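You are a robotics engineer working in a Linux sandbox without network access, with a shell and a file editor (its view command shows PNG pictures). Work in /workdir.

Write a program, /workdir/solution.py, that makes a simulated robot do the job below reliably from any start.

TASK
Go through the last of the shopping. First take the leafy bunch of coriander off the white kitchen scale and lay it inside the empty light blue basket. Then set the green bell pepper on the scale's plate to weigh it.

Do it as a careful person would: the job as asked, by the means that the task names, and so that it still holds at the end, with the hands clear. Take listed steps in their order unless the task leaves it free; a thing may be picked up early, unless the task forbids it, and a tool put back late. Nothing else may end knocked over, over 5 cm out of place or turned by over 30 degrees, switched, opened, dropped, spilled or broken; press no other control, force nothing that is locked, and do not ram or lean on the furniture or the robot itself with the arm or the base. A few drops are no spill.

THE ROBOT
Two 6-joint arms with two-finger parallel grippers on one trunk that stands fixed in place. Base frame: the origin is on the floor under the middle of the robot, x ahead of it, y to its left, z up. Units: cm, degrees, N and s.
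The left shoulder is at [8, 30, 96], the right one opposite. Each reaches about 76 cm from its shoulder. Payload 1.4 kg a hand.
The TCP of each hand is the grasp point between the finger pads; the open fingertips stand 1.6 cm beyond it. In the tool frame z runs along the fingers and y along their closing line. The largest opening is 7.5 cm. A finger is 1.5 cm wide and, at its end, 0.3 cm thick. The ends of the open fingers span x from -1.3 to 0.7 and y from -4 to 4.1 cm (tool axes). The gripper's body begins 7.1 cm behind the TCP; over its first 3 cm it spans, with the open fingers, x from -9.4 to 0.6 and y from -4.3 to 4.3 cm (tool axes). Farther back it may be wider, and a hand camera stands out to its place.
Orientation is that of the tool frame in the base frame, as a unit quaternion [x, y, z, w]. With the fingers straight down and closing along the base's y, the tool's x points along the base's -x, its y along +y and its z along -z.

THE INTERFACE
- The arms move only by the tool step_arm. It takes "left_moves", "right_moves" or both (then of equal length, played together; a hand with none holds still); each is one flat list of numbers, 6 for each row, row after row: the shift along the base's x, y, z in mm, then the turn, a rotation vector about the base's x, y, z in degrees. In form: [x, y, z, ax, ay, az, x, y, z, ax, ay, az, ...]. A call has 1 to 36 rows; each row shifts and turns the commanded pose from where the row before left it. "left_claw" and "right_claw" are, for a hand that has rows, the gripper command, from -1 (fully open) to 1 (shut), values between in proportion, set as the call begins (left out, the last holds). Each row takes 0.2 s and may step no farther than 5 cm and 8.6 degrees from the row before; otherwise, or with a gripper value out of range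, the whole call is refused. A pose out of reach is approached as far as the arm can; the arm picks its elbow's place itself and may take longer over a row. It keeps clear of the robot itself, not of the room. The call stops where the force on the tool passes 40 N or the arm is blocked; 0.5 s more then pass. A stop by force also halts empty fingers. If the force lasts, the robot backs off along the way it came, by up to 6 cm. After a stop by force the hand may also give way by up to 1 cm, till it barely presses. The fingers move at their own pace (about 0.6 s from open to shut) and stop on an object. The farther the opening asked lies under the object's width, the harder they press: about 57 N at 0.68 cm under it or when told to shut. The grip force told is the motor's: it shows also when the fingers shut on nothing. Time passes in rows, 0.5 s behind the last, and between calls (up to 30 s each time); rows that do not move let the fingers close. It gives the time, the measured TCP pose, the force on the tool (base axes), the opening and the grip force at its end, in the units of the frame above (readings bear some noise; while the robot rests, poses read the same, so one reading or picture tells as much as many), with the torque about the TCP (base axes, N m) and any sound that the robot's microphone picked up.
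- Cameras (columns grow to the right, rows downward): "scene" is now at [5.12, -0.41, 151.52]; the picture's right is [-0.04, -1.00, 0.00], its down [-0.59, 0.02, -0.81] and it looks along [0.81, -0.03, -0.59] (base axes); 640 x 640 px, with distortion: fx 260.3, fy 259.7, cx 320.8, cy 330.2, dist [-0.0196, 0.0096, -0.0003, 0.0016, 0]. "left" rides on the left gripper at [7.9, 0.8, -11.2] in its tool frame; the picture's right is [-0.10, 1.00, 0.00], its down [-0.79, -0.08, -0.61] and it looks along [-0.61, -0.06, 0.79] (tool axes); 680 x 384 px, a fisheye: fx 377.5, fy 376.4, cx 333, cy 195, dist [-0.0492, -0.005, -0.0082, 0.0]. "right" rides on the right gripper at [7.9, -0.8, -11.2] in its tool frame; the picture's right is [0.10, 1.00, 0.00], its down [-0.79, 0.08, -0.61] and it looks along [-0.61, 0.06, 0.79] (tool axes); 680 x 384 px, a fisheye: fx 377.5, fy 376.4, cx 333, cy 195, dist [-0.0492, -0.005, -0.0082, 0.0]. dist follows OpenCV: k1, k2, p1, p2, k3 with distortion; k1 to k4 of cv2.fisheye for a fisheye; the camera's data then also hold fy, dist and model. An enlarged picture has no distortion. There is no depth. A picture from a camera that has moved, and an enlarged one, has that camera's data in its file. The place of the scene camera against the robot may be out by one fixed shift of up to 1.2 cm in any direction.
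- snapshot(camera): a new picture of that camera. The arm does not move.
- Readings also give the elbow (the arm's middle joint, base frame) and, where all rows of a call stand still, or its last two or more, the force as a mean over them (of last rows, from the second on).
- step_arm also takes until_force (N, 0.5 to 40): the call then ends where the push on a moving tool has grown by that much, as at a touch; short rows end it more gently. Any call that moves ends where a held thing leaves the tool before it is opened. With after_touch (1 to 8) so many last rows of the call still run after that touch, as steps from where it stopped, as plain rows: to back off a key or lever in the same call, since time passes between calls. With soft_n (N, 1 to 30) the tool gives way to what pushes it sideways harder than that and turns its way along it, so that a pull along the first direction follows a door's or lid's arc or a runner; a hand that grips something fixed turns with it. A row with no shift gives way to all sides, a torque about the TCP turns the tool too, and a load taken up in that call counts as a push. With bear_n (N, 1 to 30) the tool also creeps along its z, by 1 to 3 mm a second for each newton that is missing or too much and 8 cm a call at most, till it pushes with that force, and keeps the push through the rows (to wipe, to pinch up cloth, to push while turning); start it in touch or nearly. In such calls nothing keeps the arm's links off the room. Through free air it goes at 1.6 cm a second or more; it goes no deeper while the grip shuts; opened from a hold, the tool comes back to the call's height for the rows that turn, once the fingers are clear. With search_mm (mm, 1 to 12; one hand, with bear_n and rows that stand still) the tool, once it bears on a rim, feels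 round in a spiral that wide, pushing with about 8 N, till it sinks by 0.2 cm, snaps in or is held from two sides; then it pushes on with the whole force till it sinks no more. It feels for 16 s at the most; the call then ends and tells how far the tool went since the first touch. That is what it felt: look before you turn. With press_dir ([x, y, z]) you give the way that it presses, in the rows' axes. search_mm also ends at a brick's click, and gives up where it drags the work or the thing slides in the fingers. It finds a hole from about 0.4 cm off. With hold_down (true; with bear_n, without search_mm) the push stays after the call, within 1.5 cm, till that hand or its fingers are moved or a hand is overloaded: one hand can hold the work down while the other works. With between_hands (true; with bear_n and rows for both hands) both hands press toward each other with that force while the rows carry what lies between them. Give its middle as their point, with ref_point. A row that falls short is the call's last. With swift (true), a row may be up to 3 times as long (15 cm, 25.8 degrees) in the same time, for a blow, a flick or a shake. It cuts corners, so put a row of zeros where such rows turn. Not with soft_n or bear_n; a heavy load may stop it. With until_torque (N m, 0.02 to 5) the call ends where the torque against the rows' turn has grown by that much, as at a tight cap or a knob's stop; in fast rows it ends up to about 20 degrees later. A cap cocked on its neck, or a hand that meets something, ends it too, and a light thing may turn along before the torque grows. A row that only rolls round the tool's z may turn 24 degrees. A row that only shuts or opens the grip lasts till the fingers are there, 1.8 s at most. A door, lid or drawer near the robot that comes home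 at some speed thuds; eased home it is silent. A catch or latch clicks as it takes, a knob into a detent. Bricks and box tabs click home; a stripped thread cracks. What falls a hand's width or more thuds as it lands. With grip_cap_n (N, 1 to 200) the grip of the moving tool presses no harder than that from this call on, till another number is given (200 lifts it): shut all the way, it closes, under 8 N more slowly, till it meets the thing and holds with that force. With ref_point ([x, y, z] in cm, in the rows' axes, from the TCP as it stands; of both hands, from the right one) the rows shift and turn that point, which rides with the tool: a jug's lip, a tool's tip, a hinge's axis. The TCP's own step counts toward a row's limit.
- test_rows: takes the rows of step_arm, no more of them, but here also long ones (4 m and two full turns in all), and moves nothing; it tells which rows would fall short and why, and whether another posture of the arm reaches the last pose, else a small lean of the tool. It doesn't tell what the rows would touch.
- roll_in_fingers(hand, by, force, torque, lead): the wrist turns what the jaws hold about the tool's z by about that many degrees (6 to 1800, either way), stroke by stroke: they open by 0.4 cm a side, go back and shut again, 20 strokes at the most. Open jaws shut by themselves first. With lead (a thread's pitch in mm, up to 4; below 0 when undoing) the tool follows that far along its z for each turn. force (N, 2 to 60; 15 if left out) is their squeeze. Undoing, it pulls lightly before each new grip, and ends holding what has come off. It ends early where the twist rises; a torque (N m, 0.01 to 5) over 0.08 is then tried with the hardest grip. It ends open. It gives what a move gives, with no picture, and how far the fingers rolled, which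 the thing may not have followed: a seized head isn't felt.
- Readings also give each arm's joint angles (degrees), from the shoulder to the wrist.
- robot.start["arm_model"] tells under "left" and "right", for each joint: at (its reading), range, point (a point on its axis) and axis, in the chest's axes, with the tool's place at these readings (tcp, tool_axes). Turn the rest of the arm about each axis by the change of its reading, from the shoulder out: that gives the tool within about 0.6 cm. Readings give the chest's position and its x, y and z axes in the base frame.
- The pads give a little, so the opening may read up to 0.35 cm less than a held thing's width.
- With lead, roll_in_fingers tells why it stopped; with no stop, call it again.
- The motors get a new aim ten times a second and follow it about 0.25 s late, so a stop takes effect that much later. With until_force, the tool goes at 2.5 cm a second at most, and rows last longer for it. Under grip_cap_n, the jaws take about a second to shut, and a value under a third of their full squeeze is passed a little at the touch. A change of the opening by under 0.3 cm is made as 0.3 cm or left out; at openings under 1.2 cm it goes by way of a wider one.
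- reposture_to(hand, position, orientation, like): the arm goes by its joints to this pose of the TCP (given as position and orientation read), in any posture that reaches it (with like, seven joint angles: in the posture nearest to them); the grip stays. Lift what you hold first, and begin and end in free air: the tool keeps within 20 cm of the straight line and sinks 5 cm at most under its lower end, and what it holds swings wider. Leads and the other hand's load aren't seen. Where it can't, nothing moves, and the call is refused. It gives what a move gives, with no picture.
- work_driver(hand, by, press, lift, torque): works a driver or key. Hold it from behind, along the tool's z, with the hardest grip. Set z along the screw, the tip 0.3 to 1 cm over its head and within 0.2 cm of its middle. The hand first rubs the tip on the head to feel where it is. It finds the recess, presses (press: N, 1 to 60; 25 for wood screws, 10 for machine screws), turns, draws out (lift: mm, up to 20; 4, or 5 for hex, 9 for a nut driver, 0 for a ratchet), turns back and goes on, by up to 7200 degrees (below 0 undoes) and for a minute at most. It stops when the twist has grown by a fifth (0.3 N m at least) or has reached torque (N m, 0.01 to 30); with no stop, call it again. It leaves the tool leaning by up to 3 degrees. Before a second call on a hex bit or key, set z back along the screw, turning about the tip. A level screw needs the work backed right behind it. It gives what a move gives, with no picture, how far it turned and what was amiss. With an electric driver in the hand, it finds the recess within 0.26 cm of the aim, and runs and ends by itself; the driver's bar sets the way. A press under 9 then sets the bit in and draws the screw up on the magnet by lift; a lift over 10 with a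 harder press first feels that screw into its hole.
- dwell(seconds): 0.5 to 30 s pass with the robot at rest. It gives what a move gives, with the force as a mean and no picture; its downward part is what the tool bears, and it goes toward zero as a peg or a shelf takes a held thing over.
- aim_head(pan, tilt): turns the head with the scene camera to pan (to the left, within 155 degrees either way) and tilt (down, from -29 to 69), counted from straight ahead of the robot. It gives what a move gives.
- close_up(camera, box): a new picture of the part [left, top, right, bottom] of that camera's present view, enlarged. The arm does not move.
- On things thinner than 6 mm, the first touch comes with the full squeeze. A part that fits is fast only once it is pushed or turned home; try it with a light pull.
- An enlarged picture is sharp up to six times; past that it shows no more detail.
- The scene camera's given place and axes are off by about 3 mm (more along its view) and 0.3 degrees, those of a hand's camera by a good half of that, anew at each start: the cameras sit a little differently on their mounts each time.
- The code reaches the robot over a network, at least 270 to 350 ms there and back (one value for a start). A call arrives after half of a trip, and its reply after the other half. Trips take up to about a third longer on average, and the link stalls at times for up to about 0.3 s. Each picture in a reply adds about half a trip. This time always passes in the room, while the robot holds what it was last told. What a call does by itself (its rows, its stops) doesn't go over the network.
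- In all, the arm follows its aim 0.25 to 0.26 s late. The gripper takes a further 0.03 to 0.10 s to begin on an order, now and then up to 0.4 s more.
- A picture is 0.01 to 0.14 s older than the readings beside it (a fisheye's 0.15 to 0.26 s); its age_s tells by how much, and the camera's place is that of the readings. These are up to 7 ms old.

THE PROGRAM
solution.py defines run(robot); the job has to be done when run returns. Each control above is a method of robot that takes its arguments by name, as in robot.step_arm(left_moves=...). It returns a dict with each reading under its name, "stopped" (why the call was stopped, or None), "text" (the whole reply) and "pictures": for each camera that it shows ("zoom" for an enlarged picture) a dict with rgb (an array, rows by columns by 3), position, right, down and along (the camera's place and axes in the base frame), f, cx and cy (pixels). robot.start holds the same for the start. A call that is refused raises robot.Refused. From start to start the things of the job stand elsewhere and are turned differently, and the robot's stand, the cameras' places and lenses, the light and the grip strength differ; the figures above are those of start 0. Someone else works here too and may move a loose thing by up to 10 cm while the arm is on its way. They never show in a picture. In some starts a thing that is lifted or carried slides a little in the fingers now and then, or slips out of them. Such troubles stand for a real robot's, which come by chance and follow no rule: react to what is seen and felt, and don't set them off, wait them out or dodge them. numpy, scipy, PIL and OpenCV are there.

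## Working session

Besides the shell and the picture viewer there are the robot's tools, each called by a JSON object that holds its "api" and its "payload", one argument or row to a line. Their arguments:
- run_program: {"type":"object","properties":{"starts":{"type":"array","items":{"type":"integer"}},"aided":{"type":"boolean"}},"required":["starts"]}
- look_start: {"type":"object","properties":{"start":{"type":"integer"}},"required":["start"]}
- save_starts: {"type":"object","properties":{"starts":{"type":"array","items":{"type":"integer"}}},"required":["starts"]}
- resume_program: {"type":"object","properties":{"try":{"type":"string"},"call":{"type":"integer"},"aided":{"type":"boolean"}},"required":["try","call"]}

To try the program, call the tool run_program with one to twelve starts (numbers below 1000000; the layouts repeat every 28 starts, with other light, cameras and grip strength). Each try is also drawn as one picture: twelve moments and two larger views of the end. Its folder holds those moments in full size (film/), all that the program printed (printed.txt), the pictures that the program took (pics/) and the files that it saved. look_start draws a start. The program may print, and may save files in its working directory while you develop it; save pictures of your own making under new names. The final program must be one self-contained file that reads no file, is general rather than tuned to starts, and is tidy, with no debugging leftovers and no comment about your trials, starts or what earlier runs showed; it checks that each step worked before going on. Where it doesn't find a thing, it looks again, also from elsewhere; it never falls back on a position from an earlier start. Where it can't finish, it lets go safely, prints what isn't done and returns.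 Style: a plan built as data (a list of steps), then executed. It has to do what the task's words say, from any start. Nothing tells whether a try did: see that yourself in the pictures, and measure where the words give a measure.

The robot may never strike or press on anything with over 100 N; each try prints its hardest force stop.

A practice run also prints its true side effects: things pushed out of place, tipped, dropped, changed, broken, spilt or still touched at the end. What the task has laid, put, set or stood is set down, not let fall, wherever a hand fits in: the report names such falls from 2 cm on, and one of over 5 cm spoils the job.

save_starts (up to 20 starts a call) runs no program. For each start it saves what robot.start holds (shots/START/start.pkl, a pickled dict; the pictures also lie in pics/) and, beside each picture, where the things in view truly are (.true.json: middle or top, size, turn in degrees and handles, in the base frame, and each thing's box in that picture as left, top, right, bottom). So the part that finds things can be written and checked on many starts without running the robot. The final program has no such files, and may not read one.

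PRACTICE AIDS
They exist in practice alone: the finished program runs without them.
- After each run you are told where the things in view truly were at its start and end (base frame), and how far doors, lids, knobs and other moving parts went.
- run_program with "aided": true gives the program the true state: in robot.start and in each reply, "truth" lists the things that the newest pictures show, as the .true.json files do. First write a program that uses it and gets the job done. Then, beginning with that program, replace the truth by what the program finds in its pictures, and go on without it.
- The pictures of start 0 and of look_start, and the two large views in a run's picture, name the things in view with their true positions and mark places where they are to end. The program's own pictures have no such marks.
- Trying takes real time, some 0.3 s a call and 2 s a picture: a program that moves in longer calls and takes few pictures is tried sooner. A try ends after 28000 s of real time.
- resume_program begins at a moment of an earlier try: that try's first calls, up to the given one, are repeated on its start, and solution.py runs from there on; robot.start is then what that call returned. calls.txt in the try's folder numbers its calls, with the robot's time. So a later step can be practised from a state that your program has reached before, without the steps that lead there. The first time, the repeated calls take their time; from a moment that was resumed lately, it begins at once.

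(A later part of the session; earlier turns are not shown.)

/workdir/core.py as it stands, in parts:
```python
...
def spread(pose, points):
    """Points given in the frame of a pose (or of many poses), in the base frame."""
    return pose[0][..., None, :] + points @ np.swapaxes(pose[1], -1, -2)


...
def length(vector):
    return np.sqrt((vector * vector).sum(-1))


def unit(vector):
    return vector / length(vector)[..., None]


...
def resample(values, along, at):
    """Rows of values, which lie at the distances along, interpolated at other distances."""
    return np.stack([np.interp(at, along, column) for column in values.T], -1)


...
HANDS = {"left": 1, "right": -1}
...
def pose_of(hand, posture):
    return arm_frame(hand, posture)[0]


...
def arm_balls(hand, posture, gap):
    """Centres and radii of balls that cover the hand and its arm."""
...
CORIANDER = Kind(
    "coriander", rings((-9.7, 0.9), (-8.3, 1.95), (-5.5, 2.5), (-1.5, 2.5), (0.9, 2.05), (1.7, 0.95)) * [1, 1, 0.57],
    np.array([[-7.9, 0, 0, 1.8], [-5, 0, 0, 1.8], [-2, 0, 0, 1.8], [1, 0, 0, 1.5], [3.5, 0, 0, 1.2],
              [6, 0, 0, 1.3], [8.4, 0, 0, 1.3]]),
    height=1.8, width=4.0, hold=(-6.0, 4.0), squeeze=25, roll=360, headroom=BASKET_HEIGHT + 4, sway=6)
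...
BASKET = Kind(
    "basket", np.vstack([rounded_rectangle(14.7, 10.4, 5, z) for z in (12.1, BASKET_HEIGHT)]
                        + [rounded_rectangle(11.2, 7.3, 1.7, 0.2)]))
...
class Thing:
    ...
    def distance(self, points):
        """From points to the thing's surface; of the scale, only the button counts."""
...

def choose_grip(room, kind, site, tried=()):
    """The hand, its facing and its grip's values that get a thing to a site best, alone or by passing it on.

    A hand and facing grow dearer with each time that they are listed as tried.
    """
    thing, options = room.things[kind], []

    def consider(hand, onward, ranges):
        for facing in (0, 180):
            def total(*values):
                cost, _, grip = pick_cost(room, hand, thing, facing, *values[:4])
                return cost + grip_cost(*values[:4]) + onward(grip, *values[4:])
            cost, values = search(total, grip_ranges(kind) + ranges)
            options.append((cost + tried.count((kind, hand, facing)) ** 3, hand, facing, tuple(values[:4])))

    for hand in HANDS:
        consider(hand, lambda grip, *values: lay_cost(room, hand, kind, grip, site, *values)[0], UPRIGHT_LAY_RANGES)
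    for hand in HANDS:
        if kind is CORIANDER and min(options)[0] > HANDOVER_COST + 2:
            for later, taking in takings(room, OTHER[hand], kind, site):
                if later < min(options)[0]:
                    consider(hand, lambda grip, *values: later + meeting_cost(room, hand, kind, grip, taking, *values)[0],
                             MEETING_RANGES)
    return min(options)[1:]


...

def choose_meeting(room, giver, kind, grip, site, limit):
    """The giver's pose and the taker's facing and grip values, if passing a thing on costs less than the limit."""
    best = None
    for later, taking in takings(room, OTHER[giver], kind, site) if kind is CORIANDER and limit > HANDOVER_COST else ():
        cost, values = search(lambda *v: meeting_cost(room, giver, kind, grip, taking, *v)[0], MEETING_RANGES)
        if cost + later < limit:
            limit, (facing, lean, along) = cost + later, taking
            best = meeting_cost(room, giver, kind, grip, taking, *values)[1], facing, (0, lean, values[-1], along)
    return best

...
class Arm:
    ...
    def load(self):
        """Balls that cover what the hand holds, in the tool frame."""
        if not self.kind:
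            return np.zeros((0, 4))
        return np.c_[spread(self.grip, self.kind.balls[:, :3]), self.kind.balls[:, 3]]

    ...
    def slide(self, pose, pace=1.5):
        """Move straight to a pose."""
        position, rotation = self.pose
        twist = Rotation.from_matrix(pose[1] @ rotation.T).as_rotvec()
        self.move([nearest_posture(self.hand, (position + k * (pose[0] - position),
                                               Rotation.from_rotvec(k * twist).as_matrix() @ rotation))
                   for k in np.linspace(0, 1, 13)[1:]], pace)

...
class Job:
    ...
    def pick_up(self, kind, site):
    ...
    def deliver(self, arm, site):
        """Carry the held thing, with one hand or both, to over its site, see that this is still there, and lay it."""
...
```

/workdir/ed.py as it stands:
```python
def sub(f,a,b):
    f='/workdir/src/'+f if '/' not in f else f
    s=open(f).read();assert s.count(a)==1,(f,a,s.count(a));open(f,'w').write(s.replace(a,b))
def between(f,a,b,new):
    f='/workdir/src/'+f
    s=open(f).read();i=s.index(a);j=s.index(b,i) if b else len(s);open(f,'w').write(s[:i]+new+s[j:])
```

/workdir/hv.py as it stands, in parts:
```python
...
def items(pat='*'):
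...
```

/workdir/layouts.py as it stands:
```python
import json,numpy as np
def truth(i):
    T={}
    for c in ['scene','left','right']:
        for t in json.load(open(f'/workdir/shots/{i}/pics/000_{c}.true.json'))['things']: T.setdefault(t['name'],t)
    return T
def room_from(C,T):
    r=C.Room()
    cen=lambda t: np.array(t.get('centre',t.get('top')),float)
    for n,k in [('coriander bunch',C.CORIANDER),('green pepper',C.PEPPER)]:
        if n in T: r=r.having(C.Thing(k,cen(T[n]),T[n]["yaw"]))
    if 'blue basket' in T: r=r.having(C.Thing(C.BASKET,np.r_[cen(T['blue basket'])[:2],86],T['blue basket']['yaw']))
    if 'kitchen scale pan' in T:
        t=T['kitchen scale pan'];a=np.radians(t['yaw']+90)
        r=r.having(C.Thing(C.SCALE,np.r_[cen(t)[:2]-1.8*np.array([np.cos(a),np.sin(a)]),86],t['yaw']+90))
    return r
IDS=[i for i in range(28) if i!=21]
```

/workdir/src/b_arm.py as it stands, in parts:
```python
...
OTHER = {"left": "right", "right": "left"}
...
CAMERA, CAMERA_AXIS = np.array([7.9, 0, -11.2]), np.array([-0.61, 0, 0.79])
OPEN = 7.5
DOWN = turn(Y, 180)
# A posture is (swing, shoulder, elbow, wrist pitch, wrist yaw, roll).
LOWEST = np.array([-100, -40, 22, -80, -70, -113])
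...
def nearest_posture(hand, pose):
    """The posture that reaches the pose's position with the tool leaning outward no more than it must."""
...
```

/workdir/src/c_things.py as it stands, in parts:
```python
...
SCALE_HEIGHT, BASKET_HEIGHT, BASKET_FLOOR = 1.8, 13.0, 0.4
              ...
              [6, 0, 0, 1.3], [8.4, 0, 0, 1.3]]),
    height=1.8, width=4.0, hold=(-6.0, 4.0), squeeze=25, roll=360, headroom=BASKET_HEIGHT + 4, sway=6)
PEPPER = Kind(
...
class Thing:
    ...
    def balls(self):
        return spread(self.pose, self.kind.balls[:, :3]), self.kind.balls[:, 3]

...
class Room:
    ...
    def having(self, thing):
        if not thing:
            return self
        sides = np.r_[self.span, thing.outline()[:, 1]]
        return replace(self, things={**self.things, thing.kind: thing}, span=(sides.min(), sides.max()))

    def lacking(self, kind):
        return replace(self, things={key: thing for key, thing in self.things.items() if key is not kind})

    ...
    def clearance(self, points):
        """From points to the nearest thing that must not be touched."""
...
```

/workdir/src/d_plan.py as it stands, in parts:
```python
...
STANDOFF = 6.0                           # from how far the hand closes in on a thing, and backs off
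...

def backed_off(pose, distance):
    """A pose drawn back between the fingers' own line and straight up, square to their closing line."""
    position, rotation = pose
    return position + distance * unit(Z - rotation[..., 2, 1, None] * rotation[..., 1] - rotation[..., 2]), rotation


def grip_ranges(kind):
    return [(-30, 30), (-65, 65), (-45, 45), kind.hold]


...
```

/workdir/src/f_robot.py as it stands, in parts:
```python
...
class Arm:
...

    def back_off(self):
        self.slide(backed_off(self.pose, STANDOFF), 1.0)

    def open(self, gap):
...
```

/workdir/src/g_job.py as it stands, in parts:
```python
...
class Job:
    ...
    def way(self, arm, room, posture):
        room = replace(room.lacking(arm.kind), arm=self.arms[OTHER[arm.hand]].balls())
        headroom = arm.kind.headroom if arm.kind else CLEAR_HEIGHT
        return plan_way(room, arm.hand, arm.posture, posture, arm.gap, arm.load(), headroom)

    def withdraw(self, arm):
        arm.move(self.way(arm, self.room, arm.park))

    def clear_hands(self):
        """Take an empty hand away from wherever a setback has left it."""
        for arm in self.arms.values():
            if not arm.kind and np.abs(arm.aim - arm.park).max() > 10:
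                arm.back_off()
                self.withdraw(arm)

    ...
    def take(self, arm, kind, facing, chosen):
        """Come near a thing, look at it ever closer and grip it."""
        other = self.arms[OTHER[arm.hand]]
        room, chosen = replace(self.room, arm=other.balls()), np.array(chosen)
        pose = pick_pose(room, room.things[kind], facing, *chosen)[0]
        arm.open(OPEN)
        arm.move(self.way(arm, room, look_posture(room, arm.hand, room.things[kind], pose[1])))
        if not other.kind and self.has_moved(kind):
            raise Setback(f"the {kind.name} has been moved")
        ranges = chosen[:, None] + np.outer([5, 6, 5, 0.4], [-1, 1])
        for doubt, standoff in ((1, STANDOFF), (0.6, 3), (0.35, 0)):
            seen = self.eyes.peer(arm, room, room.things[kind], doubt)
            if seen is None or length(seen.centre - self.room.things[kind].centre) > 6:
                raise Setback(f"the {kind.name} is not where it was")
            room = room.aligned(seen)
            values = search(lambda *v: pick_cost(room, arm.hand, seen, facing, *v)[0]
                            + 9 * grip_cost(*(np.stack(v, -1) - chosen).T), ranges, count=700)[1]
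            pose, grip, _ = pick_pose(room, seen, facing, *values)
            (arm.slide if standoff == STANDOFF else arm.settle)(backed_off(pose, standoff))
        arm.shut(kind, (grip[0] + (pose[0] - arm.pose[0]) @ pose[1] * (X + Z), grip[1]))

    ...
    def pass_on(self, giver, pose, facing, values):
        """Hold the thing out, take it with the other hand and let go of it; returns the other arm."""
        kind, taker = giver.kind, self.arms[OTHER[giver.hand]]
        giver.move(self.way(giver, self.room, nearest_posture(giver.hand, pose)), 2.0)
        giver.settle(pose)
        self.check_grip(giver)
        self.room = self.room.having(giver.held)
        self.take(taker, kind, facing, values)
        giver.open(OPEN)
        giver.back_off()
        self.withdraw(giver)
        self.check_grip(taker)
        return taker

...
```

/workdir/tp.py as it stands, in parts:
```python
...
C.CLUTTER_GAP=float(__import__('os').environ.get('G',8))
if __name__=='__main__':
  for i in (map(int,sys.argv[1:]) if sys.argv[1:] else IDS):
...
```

```bash
cd /workdir && for r in 52:47:68 53:53:66; do IFS=: read a b c <<<$r; echo == $a; awk -v a=$b -v b=$c '$1>=a && $1<=b' runs/013_start$a/log.txt | grep "way\|    right\|    left\|MOVED" | cut -c1-130; done; python3 vw.py 013_start52 47 49 53 013_start53 49 53 62
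```

```text
== 52
 47 137.1 way clearance 1.4 3s
 48 144.6     right 17  -> [ 67.11  -4.94 108.38] gap 3.67 F [-1.5  0.5 -0.1] 
 49 144.6 MOVED blue basket [   0.6   -3.5 -351. ]
 51 147.2 way clearance 1.5 1s
 52 156.9     right 6  -> [ 66.93 -10.16 107.14] gap 3.64 F [10.1  2.2  2.5] 
 57 161.1 way clearance 1.6 3s
 58 167.5     right 15  -> [ 65.46 -14.77  92.16] gap 3.64 F [5.3 1.4 0.3] 
 59 169.0     right 3  -> [ 65.44 -14.88  90.61] gap 3.64 F [6.9 0.9 0. ] 
 60 170.5     right 2  -> [ 65.91 -14.96  92.2 ] gap 3.64 F [5.5 1.8 0.7] 
 61 171.9     right 3  -> [ 65.31 -15.16  90.08] gap 3.64 F [4.3 1.5 0.7] 
 62 173.5     right 3  -> [ 65.82 -15.04  92.01] gap 3.64 F [8.2 0.9 0.8] 
 63 176.8     right 12 {'bear_n': 2, 'press_dir': [0, 0, -1]} -> [ 65.71 -15.1   88.85] gap 3.58 F [9.6 3.  2.2] 
 64 180.1     right 12 {'bear_n': 2, 'press_dir': [0, 0, -1]} -> [ 65.94 -15.08  88.76] gap 3.58 F [7.4 1.9 2.9] 
 65 182.4     right 2 {'right_claw': -0.43466666666666653} -> [ 65.94 -14.78  88.86] gap 5.38 F [-0.2  0.2 -0.4] 
 66 184.8     right 8  -> [ 63.97 -15.84  92.54] gap 5.38 F [-0.5 -0.3 -2.7] 
 67 184.8 MOVED blue basket [ 1.  -0.4  0. ]
 67 184.8 way clearance 0.3 3s
 68 193.2     right 27  -> [ 22.14 -53.19 113.87] gap 5.38 F [ 2.7 -1.9  3.9] 
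== 53
 53 150.1 way clearance 1.4 1s
 54 156.2     right 16  -> [64.03 -8.07 91.65] gap 2.85 F [7.9 2.4 1.4] 
 55 157.6     right 3  -> [63.92 -8.1  89.62] gap 2.85 F [13.4  3.4  1.7] 
 56 158.8     right 2  -> [63.93 -8.03 89.91] gap 2.85 F [4.5 0.3 0.2] 
 57 160.0     right 2  -> [64.05 -7.98 90.73] gap 2.85 F [9.6 2.6 0.3] 
 58 161.2     right 2  -> [63.99 -8.01 89.87] gap 2.85 F [9.5 2.5 1.6] 
 59 164.4     right 12 {'bear_n': 2, 'press_dir': [0, 0, -1]} -> [64.28 -7.89 89.66] gap 2.85 F [7.3 1.4 3.2] 
 60 165.8     right 2 {'right_claw': -0.24} -> [64.32 -7.76 89.81] gap 4.66 F [-9.1 -2.4 -1. ] 
 61 168.3     right 8  -> [62.57 -9.35 92.48] gap 4.66 F [10.2  3.7  0.5] 
 62 168.3 MOVED blue basket [ 1.3 -0.1 -2. ]
 62 168.3 way clearance 0.1 2s
 63 176.9     right 29  -> [ 22.39 -53.28 112.58] gap 4.66 F [ 1.5 -1.6  3.8] 
 65 178.3 MOVED blue basket [ 0.3 -2.1 -7. ]
```

View /workdir/view/a.png

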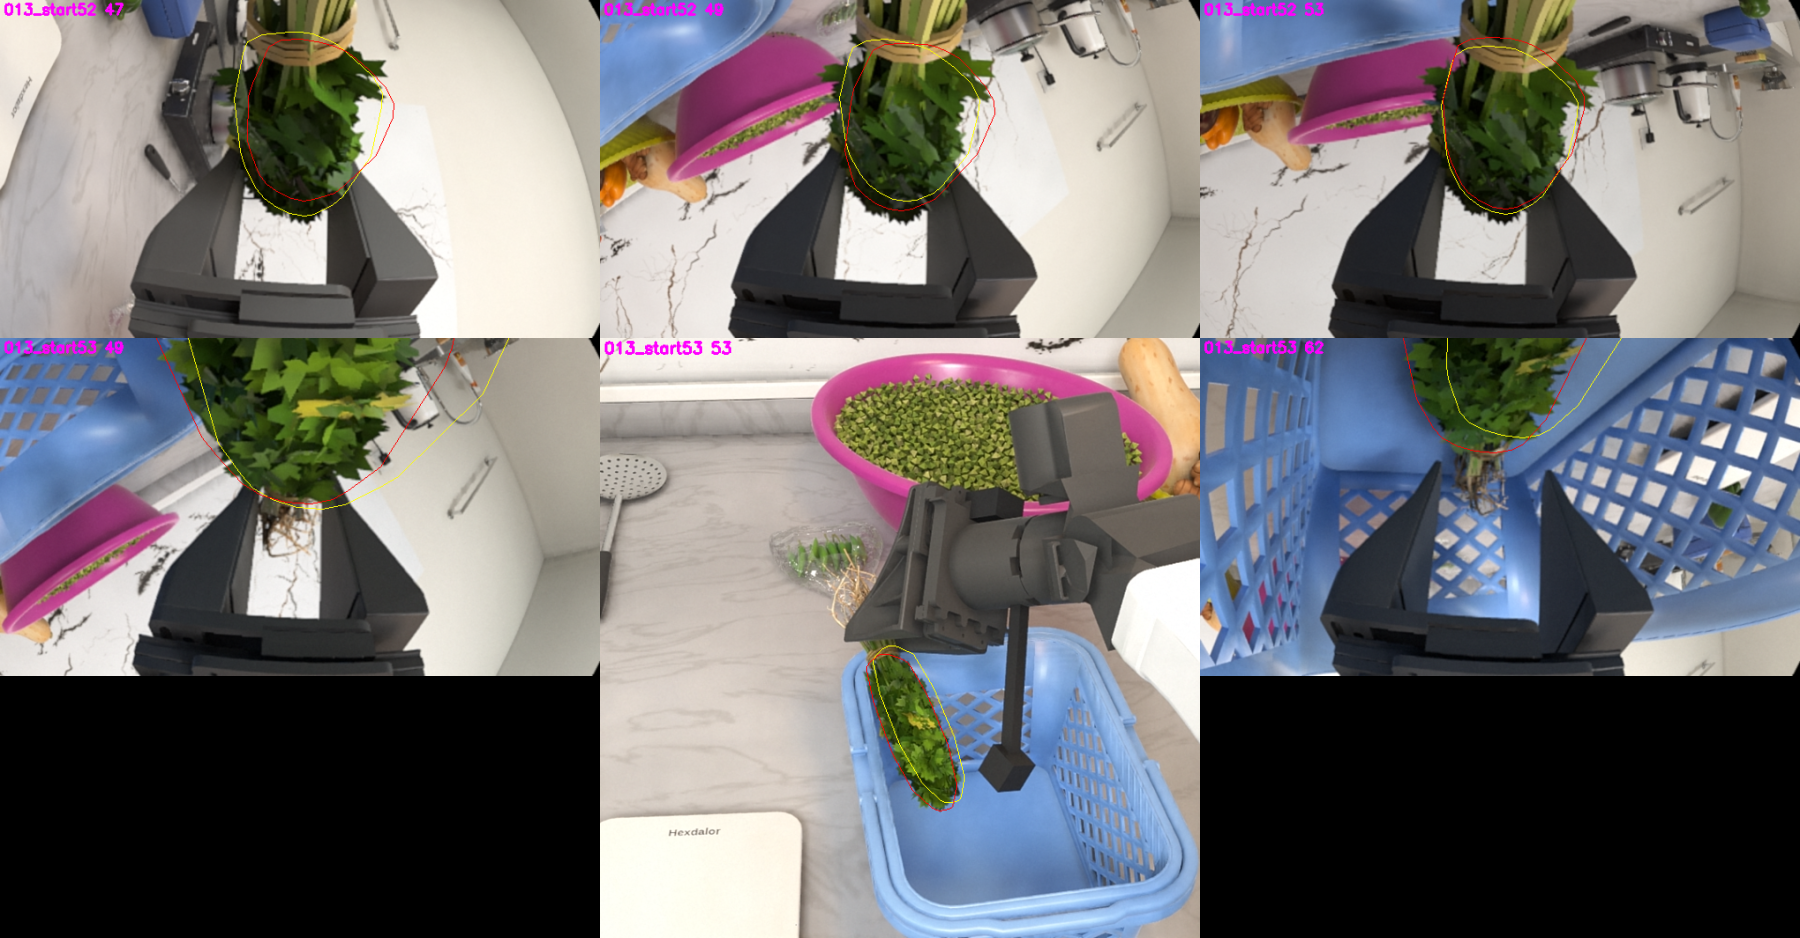

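```bash
cd /workdir && cat > sim.py <<'E'
"""ideal execution of the coriander step; then drags a basket along under arm errors"""
import core as C, sys, os, pickle, hashlib, time
from core import *
from layouts import *
np.set_printoptions(precision=1,suppress=True,linewidth=220)
exec(os.environ.get('X',''))
class FA(Arm):
    def __init__(s,hand,rec):
        s.hand=hand;s.park=np.array([55.0*HANDS[hand],-15,85,70,0,0]);s.aim=s.park.copy();s.kind=s.grip=None;s.g=1.5;s.rec=rec
    pose=property(lambda s:pose_of(s.hand,s.aim));posture=property(lambda s:s.aim);gap=property(lambda s:s.g)
    def move(s,postures,pace=3):
        way=np.vstack([s.aim,postures]);L=np.r_[0,np.cumsum(length(np.diff(way,axis=0))+1e-6)]
        way=resample(way,L,np.linspace(0,L[-1],int(L[-1]/0.7)+2));s.aim=way[-1]
        c,r=arm_balls(s.hand,way,s.g);ld=s.load()
        s.rec.append((sys._getframe(1).f_code.co_name,np.concatenate([spread(pose_of(s.hand,way),ld[:,:3]),c],-2),np.r_[ld[:,3]+0.3,r],len(ld)))
    def settle(s,pose,pace=1,**k): s.slide(pose)
    def touch_down(s): s.slide((s.pose[0]-1.5*Z,s.pose[1]))
    def open(s,g): s.kind=None;s.g=g
    def shut(s,k,g): s.kind,s.grip,s.g=k,g,3.3
class FE:
    def glance(s,*a): return None
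    def peer(s,arm,room,thing,*a): return thing
    def peer_at_load(s,*a): return None
    def sight_load(s,*a): return None
def cached(name,key):
    f=getattr(C,name+'_0',None) or getattr(C,name);setattr(C,name+'_0',f);n=[0]
    def g(*a,**k):
        n[0]+=1;p=f'/tmp/cache_{os.environ.get("TAG","a")}_{name}_{key}_{n[0]}.pkl'
        if not os.path.exists(p): pickle.dump(f(*a,**k),open(p,'wb'))
        return pickle.load(open(p,'rb'))
    setattr(C,name,g)
def drag(rec,basket,err):
    b=replace(basket,centre=basket.centre+err);start=b.centre.copy();by={}
    for name,cs,r,nl in rec:
        c0=b.centre.copy()
        near=(b.distance(cs)-r).min(-1)<6
        for c in cs[near]:
            d=b.distance(c)-r;k=d.argmin()
            if d[k]<0:
                g=np.array([b.distance(c[k]+0.01*e)-b.distance(c[k]) for e in np.eye(3)])/0.01
                if length(g[:2])>0.3: b.centre=b.centre+np.r_[g[:2],0]*d[k]/max(g[:2]@g[:2],0.3)
        by[name]=by.get(name,0)+length(b.centre-c0)
    return length(b.centre-start),by
if __name__=='__main__':
  for i in map(int,sys.argv[1:]):
    rec=[];job=Job.__new__(Job);job.arms={h:FA(h,rec) for h in HANDS};job.eyes=FE();job.room=room_from(C,truth(i));job.laid={};job.tried=[]
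    cached('choose_grip',i);cached('choose_meeting',i);t0=time.time()
    basket=job.room.things[BASKET]
    job.deliver(job.pick_up(CORIANDER,in_basket),in_basket)
    cl={}
    for name,cs,r,nl in rec: cl[name]=min(cl.get(name,99),(basket.distance(cs)-r).min())
    R=[drag(rec,basket,np.r_[1.3*np.cos(a),1.3*np.sin(a),z]) for z in (2.5,0) for a in np.arange(0,6.2,np.pi/4)]
    d=np.array([x[0] for x in R]);w=R[d.argmax()][1]
    print(i,job.tried[0][1],'H' if 'pass_on' in cl else '-','clear',{k:round(v,1) for k,v in cl.items() if v<5},'| drag low mean %.1f max %.1f level max %.1f'%(d[:8].mean(),d[:8].max(),d[8:].max()),{k:round(v,1) for k,v in w.items() if v>0.3},'%.0fs'%(time.time()-t0),flush=True)
E
cat > sim.sh <<'E'
#!/bin/bash
export OMP_NUM_THREADS=1 OPENBLAS_NUM_THREADS=1
python3 sim.py ${A:-2 9 10 12 13 17} > /tmp/a.txt 2>&1 & python3 sim.py ${B:-19 20 22 24 25 5} > /tmp/b.txt 2>&1; wait; cat /tmp/a.txt /tmp/b.txt | sed "s/np.float64//g;s/[()']//g"
E
chmod +x sim.sh; ./sim.sh
```

```text
2 left H clear {take: 4.7, slide: 0.6, withdraw: 0.6, deliver: 3.3, lay: 1.7} | drag low mean 0.4 max 1.0 level max 0.6 {slide: 1.0} 40s
9 left H clear {slide: 0.8, withdraw: 1.7, deliver: 2.9, lay: 1.2} | drag low mean 0.3 max 0.9 level max 0.5 {slide: 0.4, lay: 0.5} 41s
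10 left - clear {slide: 0.1, deliver: 2.9, lay: 1.4, withdraw: 0.1} | drag low mean 0.7 max 1.5 level max 1.2 {slide: 1.5} 16s
12 left H clear {take: 4.8, slide: 0.2, withdraw: 0.2, deliver: 3.2, lay: 1.2} | drag low mean 0.8 max 1.4 level max 1.0 {slide: 1.4} 34s
13 left H clear {slide: -0.3, withdraw: -0.3, deliver: 3.3, lay: 1.2} | drag low mean 1.1 max 2.0 level max 1.6 {slide: 2.0} 40s
17 left - clear {slide: -1.0, deliver: 2.9, lay: 1.1, withdraw: -1.0} | drag low mean 1.7 max 2.7 level max 2.3 {slide: 2.9} 38s
19 left H clear {slide: 1.0, withdraw: 3.0, deliver: 3.1, lay: 1.3} | drag low mean 0.2 max 0.7 level max 0.3 {slide: 0.3, lay: 0.3} 40s
20 left H clear {take: 4.0, slide: 0.8, withdraw: 1.4, deliver: 2.1, lay: 1.2} | drag low mean 0.5 max 0.9 level max 0.4 {slide: 0.4, deliver: 0.4, lay: 0.4} 37s
22 left H clear {slide: -0.7, pass_on: 4.2, withdraw: -0.7, deliver: 3.3, lay: 1.1} | drag low mean 1.5 max 2.4 level max 2.0 {slide: 2.3} 36s
24 left H clear {take: 4.5, slide: 1.0, withdraw: 1.3, deliver: 1.9, lay: 1.4} | drag low mean 0.8 max 1.7 level max 0.3 {deliver: 1.6} 33s
25 left H clear {slide: 0.9, pass_on: 3.1, withdraw: 1.0, deliver: 3.3, lay: 1.2} | drag low mean 0.5 max 0.8 level max 0.4 {slide: 0.4, lay: 0.4} 35s
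5 right - clear {take: 3.0, slide: -0.1, deliver: 2.4, lay: 1.2, withdraw: 0.9} | drag low mean 1.2 max 2.3 level max 1.5 {slide: 4.1, lay: 1.6} 19s
```

```bash
cd /workdir && python3 - <<'E'
from ed import *
between('src/d_plan.py','def backed_off(pose, distance):','def grip_ranges(kind):','''def backed_off(pose, distance, slant=1.0):
    """A pose drawn up, and by the slant back along the fingers' own line, square to their closing line."""
    position, rotation = pose
    up = Z - rotation[..., 2, 1, None] * rotation[..., 1]
    return position + distance * unit(up - slant * rotation[..., 2]), rotation


def standing_off(room, hand, pose, gap, distance):
    """A pose backed off at the slant that keeps the arm clearest of things."""
    def merit(slant):
        centres, radii = arm_balls(hand, nearest_posture(hand, backed_off(pose, distance, slant)), gap)
        return min((room.clearance(centres) - radii).min(), 4) + 0.3 * slant

    return backed_off(pose, distance, max((1, 0.6, 0.3, 0, -0.3), key=merit))


''')
sub('src/f_robot.py','''    def back_off(self):
        self.slide(backed_off(self.pose, STANDOFF), 1.0)
''','''    def back_off(self, room):
        self.slide(standing_off(room, self.hand, self.pose, self.gap, STANDOFF), 1.0)
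''')
sub('src/g_job.py','''                arm.back_off()
                self.withdraw(arm)''','''                arm.back_off(self.room)
                self.withdraw(arm)''')
sub('src/g_job.py','''        giver.back_off()
''','''        giver.back_off(replace(self.room.lacking(kind), arm=taker.balls()))
''')
sub('src/g_job.py','''        arm.back_off()
        seen =''','''        arm.back_off(room.lacking(laid.kind))
        seen =''')
sub('src/g_job.py','''            (arm.slide if standoff == STANDOFF else arm.settle)(backed_off(pose, standoff))
''','''            approach = arm.slide if standoff == STANDOFF else arm.settle
            approach(standing_off(room.lacking(kind), arm.hand, pose, OPEN, standoff))
''')
sub('src/g_job.py','''        room = replace(room.lacking(arm.kind), arm=self.arms[OTHER[arm.hand]].balls())
''','''        """Postures that lead an arm to a posture; the basket counts as taller, since the arm may sag."""
        room = replace(room.lacking(arm.kind), arm=self.arms[OTHER[arm.hand]].balls())
        if BASKET in room.things:
            room = room.having(replace(room.things[BASKET], centre=room.things[BASKET].centre + SAG * Z))
''')
sub('src/c_things.py','headroom=BASKET_HEIGHT + 4','headroom=BASKET_HEIGHT + 6')
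sub('src/b_arm.py','OPEN = 7.5\n','OPEN = 7.5\nSAG = 2.5     # by how much a hand may be lower than it is read\n')
s=open('sim.py').read()
s=s.replace("sys._getframe(1).f_code.co_name,","who(),").replace("class FA","def who():\n    f=sys._getframe(2)\n    while f.f_code.co_name in('slide','settle'): f=f.f_back\n    return f.f_code.co_name\nclass FA")
open('sim.py','w').write(s)
E
python3 build.py && ./sim.sh
```

```text
2 left H clear {take: 4.7, slide: 0.6, withdraw: 0.6, deliver: 3.3, lay: 1.7} | drag low mean 0.4 max 1.0 level max 0.6 {slide: 1.0} 11s
9 left H clear {slide: 0.8, withdraw: 1.7, deliver: 2.9, lay: 1.2} | drag low mean 0.3 max 0.9 level max 0.5 {slide: 0.4, lay: 0.5} 10s
10 left - clear {slide: 0.1, deliver: 2.9, lay: 1.4, withdraw: 0.1} | drag low mean 0.7 max 1.5 level max 1.2 {slide: 1.5} 7s
12 left H clear {take: 4.8, slide: 0.2, withdraw: 0.2, deliver: 3.2, lay: 1.2} | drag low mean 0.8 max 1.4 level max 1.0 {slide: 1.4} 12s
13 left H clear {slide: -0.3, withdraw: -0.3, deliver: 3.3, lay: 1.2} | drag low mean 1.1 max 2.0 level max 1.6 {slide: 2.0} 13s
17 left - clear {slide: -1.0, deliver: 2.9, lay: 1.1, withdraw: -1.0} | drag low mean 1.7 max 2.7 level max 2.3 {slide: 2.9} 9s
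19 left H clear {slide: 1.0, withdraw: 3.0, deliver: 3.1, lay: 1.3} | drag low mean 0.2 max 0.7 level max 0.3 {slide: 0.3, lay: 0.3} 13s
20 left H clear {take: 4.0, slide: 0.8, withdraw: 1.4, deliver: 2.1, lay: 1.2} | drag low mean 0.5 max 0.9 level max 0.4 {slide: 0.4, deliver: 0.4, lay: 0.4} 13s
22 left H clear {slide: -0.7, pass_on: 4.2, withdraw: -0.7, deliver: 3.3, lay: 1.1} | drag low mean 1.5 max 2.4 level max 2.0 {slide: 2.3} 14s
24 left H clear {take: 4.5, slide: 1.0, withdraw: 1.3, deliver: 1.9, lay: 1.4} | drag low mean 0.8 max 1.7 level max 0.3 {deliver: 1.6} 11s
25 left H clear {slide: 0.9, pass_on: 3.1, withdraw: 1.0, deliver: 3.3, lay: 1.2} | drag low mean 0.5 max 0.8 level max 0.4 {slide: 0.4, lay: 0.4} 11s
5 right - clear {take: 3.0, slide: -0.1, deliver: 2.4, lay: 1.2, withdraw: 0.9} | drag low mean 1.2 max 2.3 level max 1.5 {slide: 4.1, lay: 1.6} 7sTraceback (most recent call last):
  File "<stdin>", line 2, in <module>
  File "/workdir/ed.py", line 6, in between
    s=open(f).read();i=s.index(a);j=s.index(b,i) if b else len(s);open(f,'w').write(s[:i]+new+s[j:])
      ~~~~^^^
FileNotFoundError: [Errno 2] No such file or directory: '/workdir/src/src/d_plan.py'
```

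```bash
cd /workdir && python3 - <<'E'
from ed import *
between('d_plan.py','def backed_off(pose, distance):','def grip_ranges(kind):','''def backed_off(pose, distance, slant=1.0):
    """A pose drawn up, and by the slant back along the fingers' own line, square to their closing line."""
    position, rotation = pose
    up = Z - rotation[..., 2, 1, None] * rotation[..., 1]
    return position + distance * unit(up - slant * rotation[..., 2]), rotation


def standing_off(room, hand, pose, gap, distance):
    """A pose backed off at the slant that keeps the arm clearest of things."""
    def merit(slant):
        centres, radii = arm_balls(hand, nearest_posture(hand, backed_off(pose, distance, slant)), gap)
        return min((room.clearance(centres) - radii).min(), 4) + 0.3 * slant

    return backed_off(pose, distance, max((1, 0.6, 0.3, 0, -0.3), key=merit))


''')
sub('f_robot.py','''    def back_off(self):
        self.slide(backed_off(self.pose, STANDOFF), 1.0)
''','''    def back_off(self, room):
        self.slide(standing_off(room, self.hand, self.pose, self.gap, STANDOFF), 1.0)
''')
sub('g_job.py','''                arm.back_off()
                self.withdraw(arm)''','''                arm.back_off(self.room)
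                self.withdraw(arm)''')
sub('g_job.py','''        giver.back_off()
''','''        giver.back_off(replace(self.room.lacking(kind), arm=taker.balls()))
''')
sub('g_job.py','''        arm.back_off()
        seen =''','''        arm.back_off(room.lacking(laid.kind))
        seen =''')
sub('g_job.py','''            (arm.slide if standoff == STANDOFF else arm.settle)(backed_off(pose, standoff))
''','''            approach = arm.slide if standoff == STANDOFF else arm.settle
            approach(standing_off(room.lacking(kind), arm.hand, pose, OPEN, standoff))
''')
sub('g_job.py','''        room = replace(room.lacking(arm.kind), arm=self.arms[OTHER[arm.hand]].balls())
''','''        """Postures that lead an arm to a posture; the basket counts as taller, since the arm may sag."""
        room = replace(room.lacking(arm.kind), arm=self.arms[OTHER[arm.hand]].balls())
        if BASKET in room.things:
            room = room.having(replace(room.things[BASKET], centre=room.things[BASKET].centre + SAG * Z))
''')
sub('c_things.py','headroom=BASKET_HEIGHT + 4','headroom=BASKET_HEIGHT + 6')
sub('b_arm.py','OPEN = 7.5\n','OPEN = 7.5\nSAG = 2.5     # by how much a hand may be lower than it is read\n')
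s=open('sim.py').read()
s=s.replace("sys._getframe(1).f_code.co_name,","who(),").replace("class FA","def who():\n    f=sys._getframe(2)\n    while f.f_code.co_name in('slide','settle'): f=f.f_back\n    return f.f_code.co_name\nclass FA")
open('sim.py','w').write(s)
E
python3 build.py && ./sim.sh
```

```text
2 left H clear {take: 3.7, back_off: 1.1, withdraw: 1.1, lay: 1.5, touch_down: 1.3} | drag low mean 0.3 max 0.8 level max 0.1 {back_off: 0.5} 16s
9 left H clear {take: 4.8, back_off: 1.7, withdraw: 1.9, deliver: 4.9, lay: 1.0, touch_down: 0.8} | drag low mean 0.3 max 0.9 level max 0.5 {lay: 0.7} 15s
10 left - clear {lay: 1.2, touch_down: 1.0, back_off: 0.1, withdraw: 0.1} | drag low mean 0.7 max 1.5 level max 1.2 {back_off: 1.5} 9s
12 left H clear {take: 4.2, back_off: 1.2, withdraw: 1.2, lay: 1.0, touch_down: 0.8} | drag low mean 0.3 max 0.8 level max 0.4 {lay: 0.6} 16s
13 left H clear {take: 4.7, back_off: 0.9, withdraw: 0.9, lay: 1.0, touch_down: 0.8} | drag low mean 0.5 max 0.9 level max 0.5 {lay: 0.6} 14s
17 left - clear {deliver: 3.5, lay: 0.9, touch_down: 0.7, back_off: 0.8, withdraw: 0.8} | drag low mean 1.2 max 2.2 level max 0.5 {lay: 0.9, touch_down: 1.2} 7s
19 left H clear {back_off: 2.0, withdraw: 3.0, lay: 1.2, touch_down: 1.0} | drag low mean 0.2 max 0.7 level max 0.3 {lay: 0.5} 18s
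20 left H clear {take: 4.0, back_off: 1.3, withdraw: 1.4, deliver: 4.4, lay: 1.1, touch_down: 0.8} | drag low mean 0.3 max 0.8 level max 0.4 {lay: 0.6} 15s
22 left H clear {take: 4.9, pass_on: 4.4, back_off: 0.6, withdraw: 0.6, lay: 0.9, touch_down: 0.7} | drag low mean 1.0 max 1.9 level max 0.7 {lay: 0.5, touch_down: 1.4} 16s
24 left H clear {take: 3.9, back_off: 1.8, withdraw: 1.9, deliver: 4.2, lay: 1.2, touch_down: 1.0} | drag low mean 0.2 max 0.7 level max 0.3 {lay: 0.5} 14s
25 left H clear {take: 4.7, pass_on: 3.5, back_off: 1.5, withdraw: 2.0, lay: 1.1, touch_down: 0.9} | drag low mean 0.2 max 0.8 level max 0.4 {lay: 0.6} 13s
5 right - clear {take: 1.2, pick_up: 2.7, deliver: 2.4, lay: 1.1, touch_down: 0.8, back_off: 1.8, withdraw: 2.1} | drag low mean 1.1 max 2.1 level max 0.5 {take: 2.6, lay: 0.3} 7s
```

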